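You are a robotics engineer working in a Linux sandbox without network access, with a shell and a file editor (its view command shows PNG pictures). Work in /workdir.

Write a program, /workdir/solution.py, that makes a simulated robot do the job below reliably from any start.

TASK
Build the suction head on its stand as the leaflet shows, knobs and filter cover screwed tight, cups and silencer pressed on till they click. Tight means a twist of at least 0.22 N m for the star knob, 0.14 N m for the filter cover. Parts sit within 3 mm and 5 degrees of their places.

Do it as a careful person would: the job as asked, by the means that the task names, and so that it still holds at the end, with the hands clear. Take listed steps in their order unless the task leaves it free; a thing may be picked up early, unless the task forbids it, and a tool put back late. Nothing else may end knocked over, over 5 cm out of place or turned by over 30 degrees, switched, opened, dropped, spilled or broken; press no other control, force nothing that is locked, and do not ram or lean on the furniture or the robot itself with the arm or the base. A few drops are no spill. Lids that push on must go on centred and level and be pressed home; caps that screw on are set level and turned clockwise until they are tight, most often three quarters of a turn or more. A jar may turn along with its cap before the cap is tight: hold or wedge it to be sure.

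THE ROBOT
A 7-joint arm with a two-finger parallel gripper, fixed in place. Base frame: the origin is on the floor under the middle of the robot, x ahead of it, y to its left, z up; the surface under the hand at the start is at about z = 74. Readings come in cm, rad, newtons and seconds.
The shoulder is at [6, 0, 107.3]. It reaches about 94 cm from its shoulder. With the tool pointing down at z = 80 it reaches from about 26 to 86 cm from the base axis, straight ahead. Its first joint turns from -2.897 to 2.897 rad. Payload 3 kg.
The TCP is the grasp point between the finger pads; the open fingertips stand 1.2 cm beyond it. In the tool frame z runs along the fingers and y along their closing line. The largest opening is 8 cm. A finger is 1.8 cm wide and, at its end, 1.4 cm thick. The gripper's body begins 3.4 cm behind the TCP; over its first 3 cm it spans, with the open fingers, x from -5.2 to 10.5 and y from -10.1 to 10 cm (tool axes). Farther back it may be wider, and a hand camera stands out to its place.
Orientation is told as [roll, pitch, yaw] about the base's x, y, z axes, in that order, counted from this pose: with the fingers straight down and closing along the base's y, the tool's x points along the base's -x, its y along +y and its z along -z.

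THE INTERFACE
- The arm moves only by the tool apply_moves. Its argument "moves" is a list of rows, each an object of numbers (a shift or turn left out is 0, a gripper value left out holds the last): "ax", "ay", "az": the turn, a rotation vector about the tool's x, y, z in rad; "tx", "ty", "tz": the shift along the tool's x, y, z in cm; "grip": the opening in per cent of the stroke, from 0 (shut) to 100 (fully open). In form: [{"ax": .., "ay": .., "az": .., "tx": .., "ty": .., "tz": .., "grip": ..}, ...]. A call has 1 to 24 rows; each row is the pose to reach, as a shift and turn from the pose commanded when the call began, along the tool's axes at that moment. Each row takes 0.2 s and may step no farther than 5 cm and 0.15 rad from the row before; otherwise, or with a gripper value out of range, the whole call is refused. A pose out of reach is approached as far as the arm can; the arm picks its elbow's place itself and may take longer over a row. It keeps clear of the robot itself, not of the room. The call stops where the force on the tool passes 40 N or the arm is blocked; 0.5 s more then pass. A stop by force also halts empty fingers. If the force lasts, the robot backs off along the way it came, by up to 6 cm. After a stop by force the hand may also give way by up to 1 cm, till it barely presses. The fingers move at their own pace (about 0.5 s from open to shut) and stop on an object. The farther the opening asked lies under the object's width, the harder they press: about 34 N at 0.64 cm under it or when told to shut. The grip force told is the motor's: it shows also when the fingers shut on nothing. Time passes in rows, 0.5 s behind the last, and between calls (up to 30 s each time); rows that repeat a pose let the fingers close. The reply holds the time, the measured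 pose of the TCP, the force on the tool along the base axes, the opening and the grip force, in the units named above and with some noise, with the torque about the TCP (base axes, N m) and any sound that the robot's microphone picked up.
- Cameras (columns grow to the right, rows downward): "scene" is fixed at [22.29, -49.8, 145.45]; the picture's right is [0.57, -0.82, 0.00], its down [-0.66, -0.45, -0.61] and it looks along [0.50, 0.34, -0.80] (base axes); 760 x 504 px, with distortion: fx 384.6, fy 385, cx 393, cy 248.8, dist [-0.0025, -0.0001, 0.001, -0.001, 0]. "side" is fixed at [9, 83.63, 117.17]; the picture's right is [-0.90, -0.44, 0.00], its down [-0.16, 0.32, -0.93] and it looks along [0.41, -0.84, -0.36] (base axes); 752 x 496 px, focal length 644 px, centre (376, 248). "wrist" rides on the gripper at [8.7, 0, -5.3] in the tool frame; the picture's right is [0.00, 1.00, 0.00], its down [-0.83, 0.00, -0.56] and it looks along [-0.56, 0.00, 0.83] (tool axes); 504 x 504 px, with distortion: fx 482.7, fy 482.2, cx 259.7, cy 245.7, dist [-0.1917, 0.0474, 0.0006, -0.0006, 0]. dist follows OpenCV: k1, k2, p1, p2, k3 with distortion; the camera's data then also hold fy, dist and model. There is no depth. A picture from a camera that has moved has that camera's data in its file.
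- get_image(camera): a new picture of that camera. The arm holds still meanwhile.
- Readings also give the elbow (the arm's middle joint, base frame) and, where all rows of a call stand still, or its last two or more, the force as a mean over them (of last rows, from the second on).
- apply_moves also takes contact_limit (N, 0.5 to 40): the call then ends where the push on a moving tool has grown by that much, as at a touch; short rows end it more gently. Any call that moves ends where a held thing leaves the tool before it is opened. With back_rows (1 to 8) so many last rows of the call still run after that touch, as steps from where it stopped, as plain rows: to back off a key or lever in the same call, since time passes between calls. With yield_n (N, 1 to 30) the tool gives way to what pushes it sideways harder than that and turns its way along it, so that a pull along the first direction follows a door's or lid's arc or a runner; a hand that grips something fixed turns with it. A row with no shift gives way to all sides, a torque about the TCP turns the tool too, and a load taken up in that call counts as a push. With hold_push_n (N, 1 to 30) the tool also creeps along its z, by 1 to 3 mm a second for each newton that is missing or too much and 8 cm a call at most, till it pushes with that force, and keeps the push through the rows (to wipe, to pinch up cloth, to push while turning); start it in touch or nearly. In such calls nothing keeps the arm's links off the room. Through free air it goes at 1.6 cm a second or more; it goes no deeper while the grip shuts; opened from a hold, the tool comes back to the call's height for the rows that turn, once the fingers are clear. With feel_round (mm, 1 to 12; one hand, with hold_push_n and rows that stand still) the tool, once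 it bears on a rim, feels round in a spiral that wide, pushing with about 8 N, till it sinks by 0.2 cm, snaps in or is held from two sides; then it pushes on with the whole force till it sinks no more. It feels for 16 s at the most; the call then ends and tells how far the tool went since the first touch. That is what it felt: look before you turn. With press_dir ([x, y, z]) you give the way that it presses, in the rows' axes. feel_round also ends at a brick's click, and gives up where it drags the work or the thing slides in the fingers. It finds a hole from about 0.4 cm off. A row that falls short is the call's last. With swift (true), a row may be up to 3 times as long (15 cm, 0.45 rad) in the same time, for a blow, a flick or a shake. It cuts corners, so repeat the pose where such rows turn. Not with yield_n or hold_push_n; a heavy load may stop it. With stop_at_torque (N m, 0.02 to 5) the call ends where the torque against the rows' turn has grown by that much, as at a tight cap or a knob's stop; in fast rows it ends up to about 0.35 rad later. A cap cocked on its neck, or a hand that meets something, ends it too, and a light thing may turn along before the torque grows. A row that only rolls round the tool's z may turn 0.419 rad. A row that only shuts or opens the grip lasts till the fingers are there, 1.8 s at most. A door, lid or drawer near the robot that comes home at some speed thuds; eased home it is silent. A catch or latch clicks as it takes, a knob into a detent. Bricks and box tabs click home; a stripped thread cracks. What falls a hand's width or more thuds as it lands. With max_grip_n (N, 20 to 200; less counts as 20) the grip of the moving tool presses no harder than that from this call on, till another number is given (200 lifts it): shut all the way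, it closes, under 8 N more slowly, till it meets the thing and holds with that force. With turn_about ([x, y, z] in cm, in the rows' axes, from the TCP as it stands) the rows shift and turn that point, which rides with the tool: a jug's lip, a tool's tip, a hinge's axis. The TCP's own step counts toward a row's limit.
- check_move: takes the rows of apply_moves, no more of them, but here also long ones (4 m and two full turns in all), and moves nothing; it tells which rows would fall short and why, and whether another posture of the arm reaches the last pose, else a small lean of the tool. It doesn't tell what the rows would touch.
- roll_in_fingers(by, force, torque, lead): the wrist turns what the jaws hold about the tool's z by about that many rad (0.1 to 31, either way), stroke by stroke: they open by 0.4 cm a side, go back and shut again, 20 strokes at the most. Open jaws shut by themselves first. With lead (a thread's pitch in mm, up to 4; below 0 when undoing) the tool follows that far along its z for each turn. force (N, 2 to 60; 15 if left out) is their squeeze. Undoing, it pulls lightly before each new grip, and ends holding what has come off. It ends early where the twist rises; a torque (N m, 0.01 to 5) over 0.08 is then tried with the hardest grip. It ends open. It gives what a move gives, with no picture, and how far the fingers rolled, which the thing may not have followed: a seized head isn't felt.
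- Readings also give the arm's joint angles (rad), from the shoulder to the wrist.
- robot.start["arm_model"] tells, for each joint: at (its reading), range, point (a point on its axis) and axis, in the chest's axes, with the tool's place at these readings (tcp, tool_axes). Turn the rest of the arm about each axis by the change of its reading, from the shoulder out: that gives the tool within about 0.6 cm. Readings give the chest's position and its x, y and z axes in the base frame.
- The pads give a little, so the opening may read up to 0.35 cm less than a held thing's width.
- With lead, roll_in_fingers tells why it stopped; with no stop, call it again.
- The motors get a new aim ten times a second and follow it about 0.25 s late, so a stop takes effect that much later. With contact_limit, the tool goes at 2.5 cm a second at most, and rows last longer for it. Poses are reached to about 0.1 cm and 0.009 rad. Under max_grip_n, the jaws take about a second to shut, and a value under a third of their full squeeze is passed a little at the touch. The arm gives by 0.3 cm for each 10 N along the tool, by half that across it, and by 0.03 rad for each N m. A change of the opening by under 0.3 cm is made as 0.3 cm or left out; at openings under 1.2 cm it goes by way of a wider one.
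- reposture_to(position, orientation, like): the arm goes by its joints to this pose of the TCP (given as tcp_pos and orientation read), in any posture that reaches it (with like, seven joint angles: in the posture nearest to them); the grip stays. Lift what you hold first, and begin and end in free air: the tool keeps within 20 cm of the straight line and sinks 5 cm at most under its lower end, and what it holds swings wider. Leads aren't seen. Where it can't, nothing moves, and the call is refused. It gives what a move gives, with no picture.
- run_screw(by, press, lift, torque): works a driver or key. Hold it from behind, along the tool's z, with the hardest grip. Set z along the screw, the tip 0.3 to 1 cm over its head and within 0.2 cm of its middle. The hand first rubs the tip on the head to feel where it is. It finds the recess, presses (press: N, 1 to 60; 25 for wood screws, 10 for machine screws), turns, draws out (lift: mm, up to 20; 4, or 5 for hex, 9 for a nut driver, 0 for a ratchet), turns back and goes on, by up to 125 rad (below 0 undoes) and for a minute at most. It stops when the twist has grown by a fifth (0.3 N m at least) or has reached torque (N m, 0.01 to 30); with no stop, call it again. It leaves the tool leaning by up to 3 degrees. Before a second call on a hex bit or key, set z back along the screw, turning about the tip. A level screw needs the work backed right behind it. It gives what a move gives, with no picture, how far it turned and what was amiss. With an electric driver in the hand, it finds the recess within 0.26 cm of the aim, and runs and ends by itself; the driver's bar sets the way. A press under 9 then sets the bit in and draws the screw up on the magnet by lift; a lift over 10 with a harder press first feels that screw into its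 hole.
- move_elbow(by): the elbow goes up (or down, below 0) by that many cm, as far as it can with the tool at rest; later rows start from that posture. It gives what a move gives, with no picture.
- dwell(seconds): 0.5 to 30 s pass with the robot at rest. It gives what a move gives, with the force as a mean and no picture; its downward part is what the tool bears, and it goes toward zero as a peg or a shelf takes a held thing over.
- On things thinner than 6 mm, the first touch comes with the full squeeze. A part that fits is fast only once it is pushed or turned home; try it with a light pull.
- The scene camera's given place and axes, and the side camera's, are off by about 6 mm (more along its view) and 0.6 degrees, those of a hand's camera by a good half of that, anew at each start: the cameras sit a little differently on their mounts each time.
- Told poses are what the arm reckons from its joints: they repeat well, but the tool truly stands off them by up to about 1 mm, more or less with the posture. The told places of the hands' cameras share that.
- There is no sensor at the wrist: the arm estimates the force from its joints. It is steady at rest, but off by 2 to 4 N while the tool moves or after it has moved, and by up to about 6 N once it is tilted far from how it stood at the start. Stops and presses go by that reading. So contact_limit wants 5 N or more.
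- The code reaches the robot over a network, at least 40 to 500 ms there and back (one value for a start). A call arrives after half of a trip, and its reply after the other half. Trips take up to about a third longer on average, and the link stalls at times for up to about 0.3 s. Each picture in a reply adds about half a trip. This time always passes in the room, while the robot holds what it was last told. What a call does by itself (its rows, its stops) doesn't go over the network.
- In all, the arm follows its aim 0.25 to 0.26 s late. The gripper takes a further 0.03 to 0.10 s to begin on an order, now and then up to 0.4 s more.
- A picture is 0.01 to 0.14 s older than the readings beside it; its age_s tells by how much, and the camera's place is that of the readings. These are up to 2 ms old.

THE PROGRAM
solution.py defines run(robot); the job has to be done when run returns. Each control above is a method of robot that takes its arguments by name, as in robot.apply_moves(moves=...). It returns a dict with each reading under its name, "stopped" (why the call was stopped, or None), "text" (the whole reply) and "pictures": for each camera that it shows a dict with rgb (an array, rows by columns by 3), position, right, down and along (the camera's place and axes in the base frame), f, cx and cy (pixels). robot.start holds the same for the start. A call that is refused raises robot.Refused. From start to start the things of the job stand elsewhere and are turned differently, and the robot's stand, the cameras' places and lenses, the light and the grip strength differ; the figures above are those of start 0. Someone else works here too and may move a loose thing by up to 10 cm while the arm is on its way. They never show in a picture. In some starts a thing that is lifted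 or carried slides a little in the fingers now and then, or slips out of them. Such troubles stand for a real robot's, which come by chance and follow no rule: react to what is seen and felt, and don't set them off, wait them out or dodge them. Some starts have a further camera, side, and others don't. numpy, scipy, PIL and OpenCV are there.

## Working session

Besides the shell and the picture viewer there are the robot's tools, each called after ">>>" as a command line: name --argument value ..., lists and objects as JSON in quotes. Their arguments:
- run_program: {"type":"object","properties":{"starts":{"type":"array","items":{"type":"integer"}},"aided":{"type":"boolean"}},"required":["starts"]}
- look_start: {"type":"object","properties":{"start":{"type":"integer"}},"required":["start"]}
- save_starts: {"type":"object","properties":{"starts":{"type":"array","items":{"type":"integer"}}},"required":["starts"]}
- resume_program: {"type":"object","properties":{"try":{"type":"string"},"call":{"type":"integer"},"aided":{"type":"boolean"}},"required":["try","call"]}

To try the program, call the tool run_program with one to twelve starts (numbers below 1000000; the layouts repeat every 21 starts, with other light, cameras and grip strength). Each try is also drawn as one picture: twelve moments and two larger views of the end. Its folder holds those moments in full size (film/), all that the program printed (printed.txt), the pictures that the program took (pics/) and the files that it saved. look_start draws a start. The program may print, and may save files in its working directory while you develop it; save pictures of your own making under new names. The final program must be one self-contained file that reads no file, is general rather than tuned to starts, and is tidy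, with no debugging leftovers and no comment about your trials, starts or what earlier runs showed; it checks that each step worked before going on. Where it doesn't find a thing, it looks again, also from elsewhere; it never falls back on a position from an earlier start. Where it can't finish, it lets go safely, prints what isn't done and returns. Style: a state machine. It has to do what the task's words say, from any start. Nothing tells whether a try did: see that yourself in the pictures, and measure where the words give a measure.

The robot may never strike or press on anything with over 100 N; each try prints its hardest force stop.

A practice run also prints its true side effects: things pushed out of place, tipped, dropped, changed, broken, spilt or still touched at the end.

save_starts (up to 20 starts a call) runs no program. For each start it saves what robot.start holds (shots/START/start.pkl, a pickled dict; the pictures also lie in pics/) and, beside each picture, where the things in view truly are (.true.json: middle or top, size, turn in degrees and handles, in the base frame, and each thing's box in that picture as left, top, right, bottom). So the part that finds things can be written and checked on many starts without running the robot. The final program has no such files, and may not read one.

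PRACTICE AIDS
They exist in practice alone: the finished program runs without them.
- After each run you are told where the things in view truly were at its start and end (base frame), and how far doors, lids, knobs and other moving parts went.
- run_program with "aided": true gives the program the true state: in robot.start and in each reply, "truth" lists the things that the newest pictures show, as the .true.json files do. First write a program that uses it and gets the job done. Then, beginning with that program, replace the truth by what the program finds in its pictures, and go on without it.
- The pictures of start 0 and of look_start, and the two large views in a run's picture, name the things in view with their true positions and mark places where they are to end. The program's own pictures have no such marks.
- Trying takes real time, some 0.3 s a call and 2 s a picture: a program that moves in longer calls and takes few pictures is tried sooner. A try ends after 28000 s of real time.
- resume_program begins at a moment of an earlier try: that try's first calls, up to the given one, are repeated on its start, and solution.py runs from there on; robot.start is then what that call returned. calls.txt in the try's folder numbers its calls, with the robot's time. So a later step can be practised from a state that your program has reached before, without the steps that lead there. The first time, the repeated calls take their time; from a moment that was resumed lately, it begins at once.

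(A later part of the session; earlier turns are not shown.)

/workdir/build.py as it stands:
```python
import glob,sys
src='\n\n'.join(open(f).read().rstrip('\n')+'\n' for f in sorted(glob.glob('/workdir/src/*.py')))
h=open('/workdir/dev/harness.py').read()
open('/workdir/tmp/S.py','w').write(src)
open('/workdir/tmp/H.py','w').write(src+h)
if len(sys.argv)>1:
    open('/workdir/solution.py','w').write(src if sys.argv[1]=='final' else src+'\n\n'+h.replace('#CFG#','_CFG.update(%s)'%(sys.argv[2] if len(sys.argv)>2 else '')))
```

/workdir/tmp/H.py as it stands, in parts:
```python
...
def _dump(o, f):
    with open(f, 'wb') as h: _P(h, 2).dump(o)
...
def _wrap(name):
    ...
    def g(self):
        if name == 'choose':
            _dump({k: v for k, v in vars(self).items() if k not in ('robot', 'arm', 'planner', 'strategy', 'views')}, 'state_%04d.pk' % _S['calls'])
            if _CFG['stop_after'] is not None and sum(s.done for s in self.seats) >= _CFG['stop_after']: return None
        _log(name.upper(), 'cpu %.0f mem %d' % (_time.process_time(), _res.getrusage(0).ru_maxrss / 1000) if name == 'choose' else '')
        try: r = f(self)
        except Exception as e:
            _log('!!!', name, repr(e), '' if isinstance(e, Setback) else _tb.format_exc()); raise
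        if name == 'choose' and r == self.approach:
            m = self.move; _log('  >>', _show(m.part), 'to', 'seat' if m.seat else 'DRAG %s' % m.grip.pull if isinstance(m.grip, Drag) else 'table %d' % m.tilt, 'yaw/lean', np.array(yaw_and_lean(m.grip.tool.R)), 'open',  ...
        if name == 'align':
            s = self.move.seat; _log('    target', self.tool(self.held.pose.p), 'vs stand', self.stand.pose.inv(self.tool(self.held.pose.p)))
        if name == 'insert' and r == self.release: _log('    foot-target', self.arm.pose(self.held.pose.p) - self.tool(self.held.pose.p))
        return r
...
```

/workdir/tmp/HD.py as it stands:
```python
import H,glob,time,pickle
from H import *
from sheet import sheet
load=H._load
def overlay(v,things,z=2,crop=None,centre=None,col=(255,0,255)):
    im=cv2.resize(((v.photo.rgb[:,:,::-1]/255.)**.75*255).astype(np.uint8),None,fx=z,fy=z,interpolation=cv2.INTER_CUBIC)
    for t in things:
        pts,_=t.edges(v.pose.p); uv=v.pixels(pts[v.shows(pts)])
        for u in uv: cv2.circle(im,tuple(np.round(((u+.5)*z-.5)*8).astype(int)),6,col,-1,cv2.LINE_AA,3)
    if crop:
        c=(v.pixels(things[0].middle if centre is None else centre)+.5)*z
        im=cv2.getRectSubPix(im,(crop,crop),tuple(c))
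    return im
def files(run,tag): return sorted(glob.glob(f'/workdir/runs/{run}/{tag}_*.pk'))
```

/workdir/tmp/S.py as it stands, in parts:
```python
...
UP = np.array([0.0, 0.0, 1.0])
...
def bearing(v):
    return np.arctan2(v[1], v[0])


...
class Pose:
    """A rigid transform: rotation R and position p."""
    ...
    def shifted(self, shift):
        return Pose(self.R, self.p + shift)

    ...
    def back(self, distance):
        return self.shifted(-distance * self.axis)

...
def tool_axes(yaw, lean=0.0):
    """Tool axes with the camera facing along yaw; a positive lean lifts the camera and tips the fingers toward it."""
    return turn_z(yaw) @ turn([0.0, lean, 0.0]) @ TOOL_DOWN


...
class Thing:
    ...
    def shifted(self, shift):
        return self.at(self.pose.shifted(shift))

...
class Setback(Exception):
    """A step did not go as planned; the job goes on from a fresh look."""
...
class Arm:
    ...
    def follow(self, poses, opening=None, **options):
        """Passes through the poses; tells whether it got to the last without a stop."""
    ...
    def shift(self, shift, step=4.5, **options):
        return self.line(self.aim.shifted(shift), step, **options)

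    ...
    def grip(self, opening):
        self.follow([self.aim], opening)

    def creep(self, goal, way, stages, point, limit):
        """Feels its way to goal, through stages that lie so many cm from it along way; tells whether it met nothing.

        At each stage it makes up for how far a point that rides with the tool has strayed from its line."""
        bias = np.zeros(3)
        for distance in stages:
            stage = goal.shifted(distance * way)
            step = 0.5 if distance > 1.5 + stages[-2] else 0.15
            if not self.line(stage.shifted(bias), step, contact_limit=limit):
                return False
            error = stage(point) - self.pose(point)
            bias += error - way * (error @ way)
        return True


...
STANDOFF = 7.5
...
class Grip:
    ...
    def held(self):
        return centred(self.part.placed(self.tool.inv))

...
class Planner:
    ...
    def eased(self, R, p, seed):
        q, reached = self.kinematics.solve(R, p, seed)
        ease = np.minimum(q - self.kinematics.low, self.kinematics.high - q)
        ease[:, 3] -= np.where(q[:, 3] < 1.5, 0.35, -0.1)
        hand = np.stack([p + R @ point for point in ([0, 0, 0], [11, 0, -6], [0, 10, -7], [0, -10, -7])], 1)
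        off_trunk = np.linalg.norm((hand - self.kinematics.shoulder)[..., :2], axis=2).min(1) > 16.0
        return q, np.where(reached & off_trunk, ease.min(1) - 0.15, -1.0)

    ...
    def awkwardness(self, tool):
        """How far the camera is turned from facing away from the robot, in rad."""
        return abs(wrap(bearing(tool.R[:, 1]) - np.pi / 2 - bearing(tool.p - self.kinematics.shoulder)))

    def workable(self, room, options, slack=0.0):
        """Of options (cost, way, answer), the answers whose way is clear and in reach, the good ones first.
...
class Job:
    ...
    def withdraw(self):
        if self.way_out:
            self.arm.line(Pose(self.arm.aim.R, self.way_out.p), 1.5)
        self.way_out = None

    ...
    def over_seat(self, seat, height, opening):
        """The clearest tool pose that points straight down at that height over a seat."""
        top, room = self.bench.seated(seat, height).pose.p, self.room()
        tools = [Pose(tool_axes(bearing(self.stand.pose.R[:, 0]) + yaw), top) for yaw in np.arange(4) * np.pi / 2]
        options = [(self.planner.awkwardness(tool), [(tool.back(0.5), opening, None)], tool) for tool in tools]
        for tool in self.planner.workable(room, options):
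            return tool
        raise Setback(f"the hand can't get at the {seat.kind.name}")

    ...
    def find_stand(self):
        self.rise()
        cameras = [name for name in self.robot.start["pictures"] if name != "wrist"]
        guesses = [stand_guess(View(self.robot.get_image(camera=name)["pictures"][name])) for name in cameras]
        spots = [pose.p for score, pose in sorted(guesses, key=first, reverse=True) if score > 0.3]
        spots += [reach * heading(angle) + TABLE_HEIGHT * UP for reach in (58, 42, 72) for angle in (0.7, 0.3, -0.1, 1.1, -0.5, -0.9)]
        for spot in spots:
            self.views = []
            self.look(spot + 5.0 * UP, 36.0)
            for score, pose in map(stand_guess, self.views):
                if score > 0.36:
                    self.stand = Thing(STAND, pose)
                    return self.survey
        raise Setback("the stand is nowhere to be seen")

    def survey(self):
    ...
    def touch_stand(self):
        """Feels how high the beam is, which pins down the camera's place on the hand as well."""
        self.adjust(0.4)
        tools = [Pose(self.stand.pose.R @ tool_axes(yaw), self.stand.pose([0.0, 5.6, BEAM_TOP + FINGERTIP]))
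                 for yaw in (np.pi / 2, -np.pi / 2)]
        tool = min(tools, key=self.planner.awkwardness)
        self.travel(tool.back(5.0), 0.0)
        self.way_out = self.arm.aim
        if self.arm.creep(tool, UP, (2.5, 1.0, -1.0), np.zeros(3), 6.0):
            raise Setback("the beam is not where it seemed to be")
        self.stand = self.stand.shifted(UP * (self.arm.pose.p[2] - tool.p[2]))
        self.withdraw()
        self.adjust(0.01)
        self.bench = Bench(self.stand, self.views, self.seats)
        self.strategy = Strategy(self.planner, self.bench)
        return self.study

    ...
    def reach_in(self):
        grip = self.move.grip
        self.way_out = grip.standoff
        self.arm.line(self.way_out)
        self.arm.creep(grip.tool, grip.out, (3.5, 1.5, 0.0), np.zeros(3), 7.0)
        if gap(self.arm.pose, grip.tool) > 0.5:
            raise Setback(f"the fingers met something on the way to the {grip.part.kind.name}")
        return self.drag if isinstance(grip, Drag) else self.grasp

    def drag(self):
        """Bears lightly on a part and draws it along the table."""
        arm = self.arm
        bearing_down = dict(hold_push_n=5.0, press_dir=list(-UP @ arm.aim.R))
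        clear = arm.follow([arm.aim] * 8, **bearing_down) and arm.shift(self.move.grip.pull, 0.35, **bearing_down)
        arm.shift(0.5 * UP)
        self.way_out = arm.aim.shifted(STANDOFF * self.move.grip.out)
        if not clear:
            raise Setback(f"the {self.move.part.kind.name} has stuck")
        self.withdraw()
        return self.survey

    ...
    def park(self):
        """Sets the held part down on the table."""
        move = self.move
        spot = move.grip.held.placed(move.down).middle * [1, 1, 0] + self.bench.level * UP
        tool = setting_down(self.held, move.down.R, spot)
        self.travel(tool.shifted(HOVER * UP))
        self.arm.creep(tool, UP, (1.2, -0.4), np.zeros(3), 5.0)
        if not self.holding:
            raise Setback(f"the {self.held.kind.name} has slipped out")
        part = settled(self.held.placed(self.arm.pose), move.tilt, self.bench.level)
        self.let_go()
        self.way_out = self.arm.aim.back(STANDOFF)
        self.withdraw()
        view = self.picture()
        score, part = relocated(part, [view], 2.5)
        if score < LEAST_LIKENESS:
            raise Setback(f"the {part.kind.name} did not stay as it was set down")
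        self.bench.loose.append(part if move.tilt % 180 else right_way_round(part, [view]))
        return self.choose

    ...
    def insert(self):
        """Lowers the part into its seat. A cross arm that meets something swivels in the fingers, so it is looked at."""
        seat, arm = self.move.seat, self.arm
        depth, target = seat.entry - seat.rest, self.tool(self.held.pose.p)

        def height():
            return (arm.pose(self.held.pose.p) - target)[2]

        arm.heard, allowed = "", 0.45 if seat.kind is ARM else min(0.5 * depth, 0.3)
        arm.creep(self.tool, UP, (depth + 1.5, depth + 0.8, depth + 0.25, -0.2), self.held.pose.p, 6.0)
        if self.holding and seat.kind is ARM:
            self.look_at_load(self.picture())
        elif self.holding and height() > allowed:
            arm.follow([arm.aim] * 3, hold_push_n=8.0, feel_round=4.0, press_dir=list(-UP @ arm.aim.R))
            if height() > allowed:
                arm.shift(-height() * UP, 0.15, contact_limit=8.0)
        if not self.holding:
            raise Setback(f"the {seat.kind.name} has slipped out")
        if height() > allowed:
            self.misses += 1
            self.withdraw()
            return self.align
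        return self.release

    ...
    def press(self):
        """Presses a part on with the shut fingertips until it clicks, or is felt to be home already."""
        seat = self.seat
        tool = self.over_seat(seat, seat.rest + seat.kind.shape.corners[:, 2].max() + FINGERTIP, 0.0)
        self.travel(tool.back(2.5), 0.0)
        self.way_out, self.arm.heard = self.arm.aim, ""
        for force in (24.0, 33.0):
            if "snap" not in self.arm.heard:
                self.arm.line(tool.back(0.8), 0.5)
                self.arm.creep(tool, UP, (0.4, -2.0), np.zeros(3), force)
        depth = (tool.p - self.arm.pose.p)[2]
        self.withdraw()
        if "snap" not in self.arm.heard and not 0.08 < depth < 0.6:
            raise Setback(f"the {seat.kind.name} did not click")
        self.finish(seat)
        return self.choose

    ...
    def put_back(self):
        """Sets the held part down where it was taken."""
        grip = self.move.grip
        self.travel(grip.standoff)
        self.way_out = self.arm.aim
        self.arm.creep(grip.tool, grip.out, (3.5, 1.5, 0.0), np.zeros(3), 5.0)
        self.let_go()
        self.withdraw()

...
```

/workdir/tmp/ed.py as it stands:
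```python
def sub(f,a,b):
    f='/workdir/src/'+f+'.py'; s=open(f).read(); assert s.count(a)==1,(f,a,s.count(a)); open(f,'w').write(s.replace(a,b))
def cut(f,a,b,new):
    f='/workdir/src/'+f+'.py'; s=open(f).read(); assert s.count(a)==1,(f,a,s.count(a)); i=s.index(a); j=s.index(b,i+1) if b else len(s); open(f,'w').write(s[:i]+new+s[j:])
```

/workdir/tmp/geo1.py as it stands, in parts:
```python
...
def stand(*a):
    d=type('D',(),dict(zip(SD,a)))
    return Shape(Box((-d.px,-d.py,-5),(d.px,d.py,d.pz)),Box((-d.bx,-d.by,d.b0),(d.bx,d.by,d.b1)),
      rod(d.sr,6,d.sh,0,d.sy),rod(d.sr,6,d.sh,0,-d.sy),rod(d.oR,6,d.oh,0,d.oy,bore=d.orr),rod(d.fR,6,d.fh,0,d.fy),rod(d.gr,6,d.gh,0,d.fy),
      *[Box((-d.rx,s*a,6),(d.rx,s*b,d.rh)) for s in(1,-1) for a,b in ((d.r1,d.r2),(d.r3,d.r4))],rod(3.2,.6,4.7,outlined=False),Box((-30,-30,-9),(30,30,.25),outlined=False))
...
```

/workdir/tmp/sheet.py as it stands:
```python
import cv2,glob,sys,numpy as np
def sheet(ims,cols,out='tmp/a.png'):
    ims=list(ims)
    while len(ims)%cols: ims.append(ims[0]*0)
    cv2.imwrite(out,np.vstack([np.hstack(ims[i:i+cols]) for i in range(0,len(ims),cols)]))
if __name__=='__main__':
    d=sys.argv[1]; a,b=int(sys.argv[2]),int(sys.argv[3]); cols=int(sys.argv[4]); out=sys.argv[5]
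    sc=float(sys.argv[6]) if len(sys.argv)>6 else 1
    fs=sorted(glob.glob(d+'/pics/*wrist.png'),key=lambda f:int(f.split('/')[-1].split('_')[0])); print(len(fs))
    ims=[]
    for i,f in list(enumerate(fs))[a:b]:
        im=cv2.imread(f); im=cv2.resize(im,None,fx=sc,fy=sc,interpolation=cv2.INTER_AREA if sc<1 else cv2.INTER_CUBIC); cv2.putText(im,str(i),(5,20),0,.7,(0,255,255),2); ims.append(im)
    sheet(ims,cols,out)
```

```bash
cd /workdir; python3 - <<'E'
import sys; sys.path.insert(0,'tmp')
from ed import *
sub('f_plan','ease[:, 3] -= np.where(q[:, 3] < 1.5, 0.35, -0.1)','ease[:, 3] += np.where(q[:, 3] < 1.5, -0.35, 0.05)')
sub('e_arm','def creep(self, goal, way, stages, point, limit):','def creep(self, goal, way, stages, limit, point=np.zeros(3), slow=0.15):')
sub('e_arm','stages[-2] else 0.15','stages[-2] else slow')
sub('g_job','(2.5, 1.0, -1.0), np.zeros(3), 6.0)','(2.5, 1.0, -1.0), 6.0, slow=0.06)')
sub('g_job','(3.5, 1.5, 0.0), np.zeros(3), 7.0)','(3.5, 1.5, 0.0), 7.0)')
sub('g_job','(1.2, -0.4), np.zeros(3), 5.0)','(1.2, -0.4), 5.0)')
sub('g_job','-0.2), self.held.pose.p, 6.0)','-0.2), 6.0, self.held.pose.p)')
sub('g_job','(0.4, -2.0), np.zeros(3), force)','(0.4, -2.0), force)')
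sub('g_job','(3.5, 1.5, 0.0), np.zeros(3), 5.0)','(3.5, 1.5, 0.0), 5.0)')
cut('g_job','        tools = [Pose(tool_axes(bearing(self.stand.pose.R[:, 0]) + yaw), top)','        raise Setback(f"the hand can','''        tools = [Pose(tool_axes(bearing(self.stand.pose.R[:, 0]) + yaw), top) for yaw in np.arange(12) * np.pi / 6]
        options = [(self.planner.awkwardness(tool), [(tool.back(0.5), opening, None)], tool) for tool in tools]
        for slack in (0.0, 0.25):
            for tool in self.planner.workable(room, options, slack):
                return tool
''')
cut('g_job','        clear = arm.follow([arm.aim] * 8','        return self.survey\n\n    def grasp','''        if arm.follow([arm.aim] * 8, **bearing_down):
            arm.shift(self.move.grip.pull, 0.35, **bearing_down)
        stuck = arm.stopped
        arm.shift(0.5 * UP)
        self.way_out = arm.aim.shifted(STANDOFF * self.move.grip.out)
        if stuck:
            raise Setback(f"the {self.move.part.kind.name} has stuck")
        self.withdraw()
''')
E
grep -n 'creep' src/*.py; python3 build.py dev "most=4, resume='/workdir/runs/021_start6/state_1150.pk'"; grep -n -E '^ ?11(49|50|51) ' runs/021_start6/calls.txt | head; sed -n '1148,1152p' runs/021_start6/calls.txt | cut -c1-120
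```

```text
src/e_arm.py:78:    def creep(self, goal, way, stages, limit, point=np.zeros(3), slow=0.15):
src/g_job.py:188:        if self.arm.creep(tool, UP, (2.5, 1.0, -1.0), 6.0, slow=0.06):
src/g_job.py:249:        self.arm.creep(grip.tool, grip.out, (3.5, 1.5, 0.0), 7.0)
src/g_job.py:295:        self.arm.creep(tool, UP, (1.2, -0.4), 5.0)
src/g_job.py:350:        arm.creep(self.tool, UP, (depth + 1.5, depth + 0.8, depth + 0.25, -0.2), 6.0, self.held.pose.p)
src/g_job.py:446:                self.arm.creep(tool, UP, (0.4, -2.0), force)
src/g_job.py:489:        self.arm.creep(grip.tool, grip.out, (3.5, 1.5, 0.0), 5.0)
1149:1149 2246.7 s apply_moves
1150:1150 2246.9 s get_image
1151:1151 2255.0 s apply_moves
1148 2243.0 s get_image
1149 2246.7 s apply_moves
1150 2246.9 s get_image
1151 2255.0 s apply_moves
1152 2255.1 s get_image
```

>>> resume_program --try "021_start6" --call 1150 --aided true

```text
start 6: the program ran to its end; ended at 2407 s after 102 calls; force stops 0; side effects: none; picture: runs/022_start6/film.png
truly, at the start (base frame, cm): cross arm middle [49.4, 25.3, 77.1], turned -159.0 degrees; plunger spring middle [24.2, 44.6, 75.3], turned -173.0 degrees; brass collar middle [43.4, 76.5, 74.5], turned -147.0 degrees; plunger spring middle [61.4, 52.6, 75.3], turned -96.0 degrees; brass collar middle [30.2, 42.6, 74.5], turned 100.0 degrees; cross arm middle [72.4, 31.9, 77.1], turned -46.0 degrees; plunger spring middle [40.9, 71.3, 75.3], turned -141.0 degrees; brass collar middle [53.3, 61.1, 74.5], turned 125.0 degrees; plunger spring middle [17.1, 49.8, 75.3], turned -30.0 degrees; brass collar middle [28.1, 57.0, 75.5], turned 122.0 degrees; filter element middle [63.1, 36.2, 75.5], turned 157.0 degrees; vacuum ejector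 middle [55.5, 13.2, 76.1], turned 45.0 degrees; star knob middle [55.8, 47.8, 75.2], turned -130.0 degrees; bellows cup middle [24.4, 62.0, 76.3], turned 55.0 degrees; bellows cup middle [37.2, 34.9, 75.3], turned 119.0 degrees; star knob middle [58.6, 7.9, 75.2], turned -95.0 degrees
truly, at the end (base frame, cm): cross arm middle [56.2, 37.1, 84.1], turned -45.0 degrees; plunger spring middle [60.9, 41.7, 83.9], turned 149.0 degrees; brass collar middle [47.4, 55.2, 85.7], turned 83.0 degrees; plunger spring middle [51.6, 32.5, 83.9], turned -104.0 degrees; brass collar middle [51.6, 32.5, 85.7], turned 58.0 degrees; cross arm middle [42.7, 50.5, 84.1], turned -45.0 degrees; plunger spring middle [38.2, 46.0, 83.9], turned -128.0 degrees; brass collar middle [60.8, 41.6, 85.7], turned 80.0 degrees; plunger spring middle [47.3, 55.1, 83.9], turned -59.0 degrees; brass collar middle [38.2, 46.0, 85.7], turned 170.0 degrees; filter element middle [47.7, 45.6, 83.3], turned -107.0 degrees; vacuum ejector middle [52.0, 41.4, 83.1], turned 126.0 degrees; star knob middle [56.2, 37.1, 83.4], turned 68.0 degrees; bellows cup middle [62.0, 24.7, 75.4], turned -177.0 degrees; bellows cup middle [51.6, 32.5, 87.6], turned 104.0 degrees; star knob middle [42.8, 50.6, 83.4], turned -94.0 degrees
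Setback in choose: Can't pickle <class '<run_path>.Job'>: import of module '<run_path>' failed
Setback in choose: Can't pickle <class '<run_path>.Job'>: import of module '<run_path>' failed
Setback in choose: Can't pickle <class '<run_path>.Job'>: import of module '<run_path>' failed
Not done: cup
```

```bash
cd /workdir; sed -i "s/('robot', 'arm', 'planner', 'strategy', 'views')/('robot', 'arm', 'planner', 'strategy', 'views', 'find_stand')/" dev/harness.py; python3 build.py dev "most=4, resume='/workdir/runs/021_start6/state_1150.pk'"; python3 - <<'E'
import sys; sys.path.insert(0,'/workdir/tmp')
from HD import *
st=load('/workdir/runs/021_start6/state_1150.pk'); print(st['setbacks'].values(), st['moves'].values())
st['setbacks'].clear(); st['moves'].clear()
import H
H._dump(st,'/workdir/tmp/state_1150.pk')
E
python3 build.py dev "most=4, resume='/workdir/tmp/state_1150.pk'"
```

```text
dict_values([1, 1, 1]) dict_values([3, 1, 2, 4, 1, 1, 2, 2, 1, 1, 1, 1, 1, 1, 1, 2, 2, 3, 2, 19])
```

>>> resume_program --try "021_start6" --call 1150 --aided true

```text
start 6: the program ran to its end; ended at 2365 s after 62 calls; force stops 0; side effects: none; picture: runs/023_start6/film.png
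truly, at the start (base frame, cm): cross arm middle [49.4, 25.3, 77.1], turned -159.0 degrees; plunger spring middle [24.2, 44.6, 75.3], turned -173.0 degrees; brass collar middle [43.4, 76.5, 74.5], turned -147.0 degrees; plunger spring middle [61.4, 52.6, 75.3], turned -96.0 degrees; brass collar middle [30.2, 42.6, 74.5], turned 100.0 degrees; cross arm middle [72.4, 31.9, 77.1], turned -46.0 degrees; plunger spring middle [40.9, 71.3, 75.3], turned -141.0 degrees; brass collar middle [53.3, 61.1, 74.5], turned 125.0 degrees; plunger spring middle [17.1, 49.8, 75.3], turned -30.0 degrees; brass collar middle [28.1, 57.0, 75.5], turned 122.0 degrees; filter element middle [63.1, 36.2, 75.5], turned 157.0 degrees; vacuum ejector middle [55.5, 13.2, 76.1], turned 45.0 degrees; star knob middle [55.8, 47.8, 75.2], turned -130.0 degrees; bellows cup middle [24.4, 62.0, 76.3], turned 55.0 degrees; bellows cup middle [37.2, 34.9, 75.3], turned 119.0 degrees; star knob middle [58.6, 7.9, 75.2], turned -95.0 degrees
truly, at the end (base frame, cm): cross arm middle [56.2, 37.1, 84.1], turned -45.0 degrees; plunger spring middle [60.9, 41.7, 83.9], turned 149.0 degrees; brass collar middle [47.4, 55.2, 85.7], turned 83.0 degrees; plunger spring middle [51.6, 32.5, 83.9], turned -104.0 degrees; brass collar middle [51.6, 32.5, 85.7], turned 58.0 degrees; cross arm middle [42.7, 50.6, 84.1], turned -45.0 degrees; plunger spring middle [38.2, 46.0, 83.9], turned -128.0 degrees; brass collar middle [60.8, 41.6, 85.7], turned 80.0 degrees; plunger spring middle [47.3, 55.1, 83.9], turned -59.0 degrees; brass collar middle [38.2, 46.0, 85.7], turned 170.0 degrees; filter element middle [47.7, 45.6, 83.3], turned -107.0 degrees; vacuum ejector middle [52.0, 41.4, 83.1], turned 126.0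 degrees; star knob middle [56.2, 37.1, 83.4], turned 68.0 degrees; bellows cup middle [47.3, 55.2, 87.6], turned 113.0 degrees; bellows cup middle [51.6, 32.5, 87.6], turned 104.0 degrees; star knob middle [42.8, 50.6, 83.4], turned -94.0 degrees
The suction head is built.
```

```bash
cd /workdir; grep -v '      \. ' runs/023_start6/log.txt | sed 's/  */ /g' | cut -c1-200 | head -70; python3 - <<'E'
import sys; sys.path.insert(0,'/workdir/tmp')
from HD import *
import H
st=load('/workdir/runs/021_start14/state_1382.pk'); st['setbacks'].clear()
H._dump(st,'/workdir/tmp/state_1382.pk')
E
python3 build.py dev "most=4, resume='/workdir/tmp/state_1382.pk'"
```

```text
1150 0.0 CHOOSE cpu 0 mem 105
1150 0.0 >> cup [62.11 24.66 75.38] t180 to table 60 yaw/lean [ 1.02 -0.48] open 5.4 slant 0.00 skew -0.00 at [ -4.68 -22.44 1.34]
1150 0.0 APPROACH 
1152 2251.5 relocated 0.91 cup [62.12 24.69 75.38] t180 moved [0.01 0.02 0. ] true-est [-0.12 0.01 0.02] tilt 180
1152 2251.5 REACH_IN 
1156 2261.1 GRASP 
1159 2265.0 PARK 
1166 2280.4 relocated 0.72 cup [60.08 23.48 75.5 ] t60 moved [ 0.11 -1.4 -0. ] true-est [-0.08 0.12 -0.1 ] tilt 56
1166 2280.4 CHOOSE cpu 2 mem 144
1166 2280.4 >> cup [60.08 23.48 75.5 ] t60 to table 0 yaw/lean [-1.58 0.15] open 5.4 slant 0.00 skew -0.00 at [ -6.95 -21.84 1.47]
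1166 2280.4 APPROACH 
1168 2284.3 relocated 0.80 cup [59.99 23.52 75.5 ] t60 moved [-0.09 0.04 0. ] true-est [ 0.01 0.08 -0.1 ] tilt 56
1168 2284.3 REACH_IN 
1172 2294.0 GRASP 
1175 2298.0 PARK 
1181 2310.3 relocated 0.86 cup [59.83 23.96 75.38] t0 moved [ 0.07 -0.09 0. ] true-est [-0.03 0.04 -0.08] tilt 0
1181 2310.3 CHOOSE cpu 3 mem 171
1181 2310.3 >> cup [59.83 23.96 75.38] t0 to seat yaw/lean [-0.32 0. ] open 5.4 slant 0.00 skew -0.00 at [ -6.79 -21.33 1.34]
1181 2310.3 APPROACH 
1183 2314.1 relocated 0.85 cup [59.78 23.96 75.38] t0 moved [-0.05 0. 0. ] true-est [ 0.02 0.04 -0.08] tilt 0
1183 2314.1 REACH_IN 
1187 2323.7 GRASP 
1190 2327.7 CARRY 
1191 2331.4 ALIGN 
1192 2331.4 in_hand 0.41 cup foot [ 0.06 -0.01 2.46] change [-0. -0.01 -0. ] [0. 0. 0.] true-est [-0.12 0.03 0.12] tilt 5
1193 2332.4 target [47.4 55.2 86.49] vs stand [ 6.5 9.55 12.45]
1193 2332.4 INSERT 
1198 2344.0 foot-target [ 0.12 -0.07 -0.17]
1198 2344.0 RELEASE 
1201 2346.2 seen_at cup 5.45 0.85
1201 2346.2 CHOOSE cpu 4 mem 200
1201 2346.2 PRESS 
1206 2355.3 CHOOSE cpu 4 mem 200
1206 2355.3 INSPECT 
1212 2364.8 seen_at filter cover 7.0 0.69
1212 2364.8 seen_at silencer 3.35 0.86
1212 2364.8 seen_at star knob 8.0 0.75
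1212 2364.8 seen_at star knob 8.0 0.70
1212 2364.8 seen_at cup 5.2 0.88
1212 2364.8 seen_at cup 5.2 0.84
1212 2364.8 seen_at cup 5.2 0.88
1212 2364.8 seen_at cup 5.2 0.86
1212 2364.8 END 20 setbacks 0 turned [np.float64(19.1), np.float64(38.7), np.float64(38.6)]
```

View /workdir/runs/023_start6/film.png

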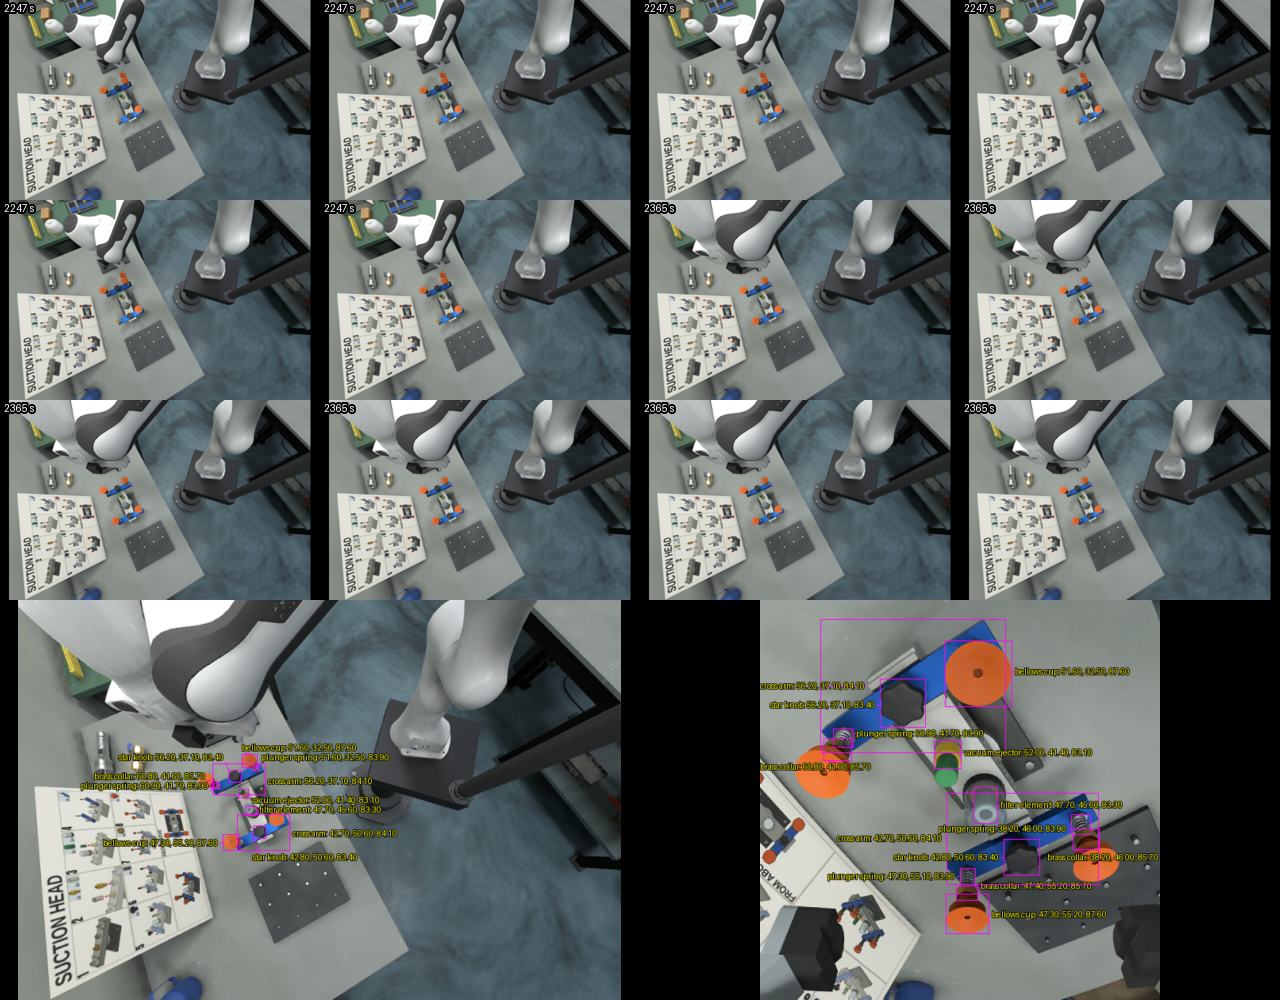

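```bash
cd /workdir; python3 build.py dev "most=5"; du -sh runs; df -h . | tail -1
```

```text
11G	runs
/dev/vda        252G   13G   69G  16% /
```

>>> run_program --starts '[14,9,10,13,17,19]' --aided true

```text
start 14: the program ran to its end; ended at 3102 s after 1597 calls; force stops 0; side effects: none; picture: runs/024_start14/film.png
truly, at the start (base frame, cm): cross arm middle [57.4, 13.5, 77.1], turned -169.0 degrees; plunger spring middle [29.5, 43.8, 74.7], turned -91.0 degrees; brass collar middle [46.0, 61.1, 75.1], turned 87.0 degrees; plunger spring middle [28.3, 17.4, 75.3], turned 112.0 degrees; brass collar middle [45.6, 36.7, 74.5], turned 172.0 degrees; cross arm middle [44.3, 1.5, 77.1], turned 158.0 degrees; plunger spring middle [61.9, 53.0, 75.3], turned 175.0 degrees; brass collar middle [60.2, 28.9, 74.5], turned 125.0 degrees; plunger spring middle [40.6, 70.3, 75.3], turned 124.0 degrees; brass collar middle [35.8, 61.1, 75.1], turned -55.0 degrees; filter element middle [31.2, 9.8, 75.5], turned -102.0 degrees; vacuum ejector middle [36.7, 18.2, 75.1], turned -92.0 degrees; star knob middle [68.3, -6.3, 75.2], turned 140.0 degrees; bellows cup middle [29.0, 65.2, 75.3], turned 83.0 degrees; bellows cup middle [28.5, 48.7, 75.3], turned 173.0 degrees; star knob middle [57.9, -7.7, 75.2], turned 169.0 degrees
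truly, at the end (base frame, cm): cross arm middle [46.0, 11.5, 84.1], turned -90.0 degrees; plunger spring middle [39.4, 30.5, 83.9], turned 83.0 degrees; brass collar middle [52.6, 11.4, 85.7], turned 74.0 degrees; plunger spring middle [39.5, 11.5, 83.9], turned 129.0 degrees; brass collar middle [45.5, 30.2, 74.5], turned -89.0 degrees; cross arm middle [45.9, 30.5, 84.1], turned -89.0 degrees; plunger spring middle [52.6, 11.5, 83.9], turned -170.0 degrees; brass collar middle [39.5, 11.6, 85.7], turned 134.0 degrees; plunger spring middle [52.5, 30.7, 83.9], turned 55.0 degrees; brass collar middle [39.5, 30.5, 85.7], turned -72.0 degrees; filter element middle [46.0, 23.5, 83.3], turned -86.0 degrees; vacuum ejector middle [46.0, 17.5, 83.1], turned -12.0 degrees; star knob middle [46.0, 11.5, 83.4], turned -169.0 degrees; bellows cup middle [29.0, 65.2, 75.3], turned 83.0 degrees; bellows cup middle [28.5, 48.7, 75.3], turned 173.0 degrees; star knob middle [46.0, 30.5, 83.4], turned -178.0 degrees
Setback in grasp: the collar has slipped out
Setback in park: the ejector has slipped out
Setback in approach: there is no clear way
Setback in grasp: the fingers did not get the spring right
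Setback in choose: no spring is in sight and within reach
Setback in park: the collar has slipped out
Setback in choose: no collar is in sight and within reach
Setback in grasp: the collar has slipped out
Setback in choose: no collar is in sight and within reach
Setback in choose: no collar is in sight and within reach
Setback in choose: no collar is in sight and within reach
Setback in choose: no collar is in sight and within reach
Setback in choose: no collar is in sight and within reach
Not done: collar, cup, cup, cup, cup

start 9: the program ran to its end; ended at 1455 s after 770 calls; force stops 0; side effects: none; picture: runs/024_start9/film.png
truly, at the start (base frame, cm): cross arm middle [48.0, 62.5, 77.1], turned -178.0 degrees; plunger spring middle [-10.8, 60.7, 75.3], turned 171.0 degrees; brass collar middle [-6.3, 34.5, 74.5], turned -177.0 degrees; plunger spring middle [14.3, 43.6, 76.3], turned 91.0 degrees; brass collar middle [19.2, 46.2, 74.5], turned 61.0 degrees; cross arm middle [50.6, 38.9, 77.1], turned 13.0 degrees; plunger spring middle [42.7, 43.4, 75.3], turned 76.0 degrees; brass collar middle [18.6, 67.8, 74.5], turned -109.0 degrees; plunger spring middle [36.5, 38.7, 75.3], turned 130.0 degrees; brass collar middle [2.1, 68.7, 74.5], turned 23.0 degrees; filter element middle [62.1, 65.4, 75.5], turned -158.0 degrees; vacuum ejector middle [71.5, 42.6, 77.1], turned -1.0 degrees; star knob middle [37.5, 64.5, 75.2], turned 18.0 degrees; bellows cup middle [13.6, 31.1, 75.3], turned -86.0 degrees; bellows cup middle [3.8, 32.0, 75.3], turned 43.0 degrees; star knob middle [82.3, 44.1, 75.2], turned 78.0 degrees
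truly, at the end (base frame, cm): cross arm middle [43.5, 50.9, 84.1], turned 180.0 degrees; plunger spring middle [24.6, 44.4, 83.9], turned 129.0 degrees; brass collar middle [24.6, 44.5, 85.7], turned 131.0 degrees; plunger spring middle [43.5, 57.4, 83.9], turned 136.0 degrees; brass collar middle [24.5, 57.5, 85.7], turned 99.0 degrees; cross arm middle [24.5, 51.0, 84.1], turned -180.0 degrees; plunger spring middle [24.5, 57.5, 83.9], turned 121.0 degrees; brass collar middle [43.5, 44.4, 85.7], turned -140.0 degrees; plunger spring middle [43.5, 44.4, 83.9], turned 79.0 degrees; brass collar middle [43.5, 57.5, 85.7], turned -6.0 degrees; filter element middle [31.5, 51.0, 83.3], turned -98.0 degrees; vacuum ejector middle [37.5, 51.0, 83.1], turned 29.0 degrees; star knob middle [43.5, 51.0, 83.4], turned 67.0 degrees; bellows cup middle [43.5, 57.4, 87.6], turned -116.0 degrees; bellows cup middle [24.6, 44.5, 87.6], turned 28.0 degrees; star knob middle [24.5, 51.0, 83.4], turned -99.0 degrees
The suction head is built.

start 10: the program ran to its end; ended at 2105 s after 1055 calls; force stops 0; side effects: none; picture: runs/024_start10/film.png
truly, at the start (base frame, cm): cross arm middle [51.2, -6.3, 77.1], turned -37.0 degrees; plunger spring middle [47.2, 23.9, 75.3], turned -67.0 degrees; brass collar middle [48.2, 48.3, 74.5], turned 102.0 degrees; plunger spring middle [81.0, 12.7, 75.3], turned -14.0 degrees; brass collar middle [76.1, 53.1, 74.5], turned 165.0 degrees; cross arm middle [71.9, -17.3, 77.1], turned -98.0 degrees; plunger spring middle [65.0, 46.8, 74.7], turned 0.0 degrees; brass collar middle [58.2, 19.5, 74.5], turned 7.0 degrees; plunger spring middle [81.4, 26.5, 75.3], turned -95.0 degrees; brass collar middle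 [74.1, 26.9, 75.5], turned 75.0 degrees; filter element middle [57.2, 8.9, 75.5], turned 36.0 degrees; vacuum ejector middle [86.4, -15.6, 76.1], turned -137.0 degrees; star knob middle [76.9, -6.9, 75.2], turned -42.0 degrees; bellows cup middle [48.1, 37.8, 75.3], turned -63.0 degrees; bellows cup middle [75.9, 33.1, 76.3], turned -139.0 degrees; star knob middle [77.4, -26.9, 75.2], turned 22.0 degrees
truly, at the end (base frame, cm): cross arm middle [66.0, -3.5, 84.1], turned -91.0 degrees; plunger spring middle [72.5, -3.6, 83.9], turned -97.0 degrees; brass collar middle [59.5, 15.5, 85.7], turned 73.0 degrees; plunger spring middle [59.5, -3.4, 83.9], turned -18.0 degrees; brass collar middle [72.6, 15.6, 85.7], turned -29.0 degrees; cross arm middle [66.0, 15.5, 84.1], turned -90.0 degrees; plunger spring middle [72.5, 15.5, 83.9], turned -37.0 degrees; brass collar middle [59.5, -3.5, 85.7], turned 16.0 degrees; plunger spring middle [59.5, 15.4, 83.9], turned -94.0 degrees; brass collar middle [72.6, -3.6, 85.7], turned 133.0 degrees; filter element middle [66.0, 8.6, 83.3], turned 10.0 degrees; vacuum ejector middle [66.0, 2.5, 83.1], turned -137.0 degrees; star knob middle [66.0, -3.5, 83.4], turned -117.0 degrees; bellows cup middle [72.5, 15.5, 87.6], turned -76.0 degrees; bellows cup middle [59.5, 15.4, 87.6], turned 131.0 degrees; star knob middle [66.0, 15.5, 83.4], turned 10.0 degrees
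Setback in grasp: the fingers did not get the filter element right
Setback in park: the collar did not stay as it was set down
The suction head is built.

start 13: the program ran to its end; ended at 1827 s after 765 calls; force stops 0; side effects: none; picture: runs/024_start13/film.png
truly, at the start (base frame, cm): cross arm middle [59.2, -40.0, 77.1], turned -131.0 degrees; plunger spring middle [36.4, 22.2, 75.3], turned -51.0 degrees; brass collar middle [26.8, 20.5, 74.5], turned 159.0 degrees; plunger spring middle [26.8, 38.0, 75.3], turned 121.0 degrees; brass collar middle [60.3, 26.2, 74.5], turned 149.0 degrees; cross arm middle [43.3, -4.4, 77.1], turned -111.0 degrees; plunger spring middle [50.1, 23.5, 75.3], turned -99.0 degrees; brass collar middle [34.4, 32.3, 75.5], turned 46.0 degrees; plunger spring middle [64.7, 49.4, 75.3], turned -51.0 degrees; brass collar middle [58.7, 6.2, 74.5], turned 65.0 degrees; filter element middle [47.3, -12.7, 75.5], turned -38.0 degrees; vacuum ejector middle [38.1, -31.2, 77.1], turned 102.0 degrees; star knob middle [28.3, -34.7, 75.2], turned 70.0 degrees; bellows cup middle [44.1, 57.8, 75.3], turned 38.0 degrees; bellows cup middle [32.3, 7.9, 75.3], turned 157.0 degrees; star knob middle [53.8, -15.9, 75.2], turned -104.0 degrees
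truly, at the end (base frame, cm): cross arm middle [46.1, 20.5, 84.1], turned -90.0 degrees; plunger spring middle [52.6, 20.5, 83.9], turned -38.0 degrees; brass collar middle [39.6, 20.6, 85.7], turned 146.0 degrees; plunger spring middle [52.6, 1.5, 83.9], turned 62.0 degrees; brass collar middle [52.6, 1.6, 85.7], turned 152.0 degrees; cross arm middle [46.0, 1.5, 84.1], turned -90.0 degrees; plunger spring middle [39.6, 1.5, 83.9], turned 96.0 degrees; brass collar middle [52.5, 20.5, 85.7], turned 16.0 degrees; plunger spring middle [39.5, 20.6, 83.9], turned -66.0 degrees; brass collar middle [39.6, 1.5, 85.7], turned 75.0 degrees; filter element middle [46.0, 13.6, 83.3], turned -52.0 degrees; vacuum ejector middle [46.0, 7.5, 83.1], turned 162.0 degrees; star knob middle [46.0, 20.5, 83.4], turned 112.0 degrees; bellows cup middle [52.6, 20.5, 87.6], turned 9.0 degrees; bellows cup middle [39.6, 20.6, 87.6], turned -158.0 degrees; star knob middle [46.0, 1.5, 83.4], turned -143.0 degrees
The suction head is built.

start 17: the program ran to its end; ended at 1769 s after 853 calls; force stops 0; side effects: none; picture: runs/024_start17/film.png
truly, at the start (base frame, cm): cross arm middle [27.7, 25.9, 77.1], turned -6.0 degrees; plunger spring middle [59.6, 38.8, 75.3], turned -154.0 degrees; brass collar middle [42.6, 57.3, 75.5], turned -145.0 degrees; plunger spring middle [49.7, 29.7, 76.3], turned 96.0 degrees; brass collar middle [42.0, 41.8, 74.5], turned -73.0 degrees; cross arm middle [40.3, -20.4, 77.1], turned 85.0 degrees; plunger spring middle [37.8, 39.7, 75.3], turned 178.0 degrees; brass collar middle [48.7, 64.7, 75.5], turned 67.0 degrees; plunger spring middle [43.6, 79.7, 75.3], turned 137.0 degrees; brass collar middle [49.1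, 55.6, 75.5], turned 148.0 degrees; filter element middle [31.3, 9.8, 75.5], turned 109.0 degrees; vacuum ejector middle [36.3, 22.5, 76.1], turned 126.0 degrees; star knob middle [60.3, 22.3, 75.2], turned -78.0 degrees; bellows cup middle [29.7, 44.3, 75.3], turned 1.0 degrees; bellows cup middle [58.2, 44.8, 75.3], turned 19.0 degrees; star knob middle [40.5, 13.6, 75.2], turned -147.0 degrees
truly, at the end (base frame, cm): cross arm middle [46.1, 21.5, 84.1], turned -90.0 degrees; plunger spring middle [52.6, 21.5, 83.9], turned -153.0 degrees; brass collar middle [52.6, 21.5, 85.7], turned 179.0 degrees; plunger spring middle [39.5, 21.5, 83.9], turned 130.0 degrees; brass collar middle [52.6, 40.6, 85.7], turned 169.0 degrees; cross arm middle [46.0, 40.5, 84.1], turned 91.0 degrees; plunger spring middle [39.6, 40.5, 83.9], turned 158.0 degrees; brass collar middle [39.5, 40.5, 85.7], turned 36.0 degrees; plunger spring middle [52.6, 40.6, 83.9], turned -147.0 degrees; brass collar middle [39.6, 21.5, 85.7], turned 119.0 degrees; filter element middle [45.9, 33.6, 83.3], turned 156.0 degrees; vacuum ejector middle [46.0, 27.5, 83.1], turned 96.0 degrees; star knob middle [46.0, 21.5, 83.4], turned -125.0 degrees; bellows cup middle [52.6, 21.5, 87.6], turned 2.0 degrees; bellows cup middle [39.6, 21.5, 87.6], turned 49.0 degrees; star knob middle [46.0, 40.5, 83.4], turned 132.0 degrees
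Setback in choose: no spring is in sight and within reach
The suction head is built.

start 19: the program ran to its end; ended at 1656 s after 810 calls; force stops 0; side effects: none; picture: runs/024_start19/film.png
truly, at the start (base frame, cm): cross arm middle [72.1, 4.3, 77.1], turned 140.0 degrees; plunger spring middle [11.3, 81.3, 75.3], turned 55.0 degrees; brass collar middle [31.2, 52.2, 74.5], turned 73.0 degrees; plunger spring middle [27.3, 47.1, 75.3], turned -153.0 degrees; brass collar middle [31.4, 63.1, 75.5], turned 28.0 degrees; cross arm middle [54.4, 3.7, 77.1], turned 34.0 degrees; brass collar middle [37.5, 79.8, 74.5], turned -149.0 degrees; plunger spring middle [32.1, 81.4, 75.3], turned -30.0 degrees; brass collar middle [28.0, 77.9, 74.5], turned 96.0 degrees; filter element middle [30.3, 36.3, 75.5], turned -12.0 degrees; vacuum ejector middle [53.7, 15.9, 76.1], turned -153.0 degrees; star knob middle [49.1, 21.0, 75.2], turned -6.0 degrees; bellows cup middle [16.1, 70.9, 76.3], turned -43.0 degrees; bellows cup middle [9.4, 50.1, 75.3], turned -27.0 degrees; star knob middle [73.8, 18.8, 76.2], turned -39.0 degrees; bellows cup middle [21.7, 55.5, 76.3], turned -89.0 degrees
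truly, at the end (base frame, cm): cross arm middle [35.8, 50.6, 84.1], turned 135.0 degrees; plunger spring middle [31.2, 46.0, 83.9], turned 45.0 degrees; brass collar middle [44.5, 32.5, 85.7], turned 177.0 degrees; plunger spring middle [53.7, 41.8, 83.9], turned -139.0 degrees; brass collar middle [53.8, 41.8, 85.7], turned -17.0 degrees; cross arm middle [49.1, 37.1, 84.1], turned 135.0 degrees; plunger spring middle [44.6, 32.5, 83.9], turned 65.0 degrees; brass collar middle [40.4, 55.2, 85.7], turned -45.0 degrees; plunger spring middle [40.4, 55.2, 83.9], turned -25.0 degrees; brass collar middle [31.2, 46.0, 85.7], turned 80.0 degrees; filter element middle [40.6, 45.7, 83.3], turned -9.0 degrees; vacuum ejector middle [44.9, 41.4, 83.1], turned -124.0 degrees; star knob middle [49.1, 37.1, 83.4], turned -104.0 degrees; bellows cup middle [31.2, 46.0, 87.6], turned 3.0 degrees; bellows cup middle [53.7, 41.8, 87.6], turned -74.0 degrees; star knob middle [35.7, 50.6, 83.4], turned -35.0 degrees
The suction head is built.
```

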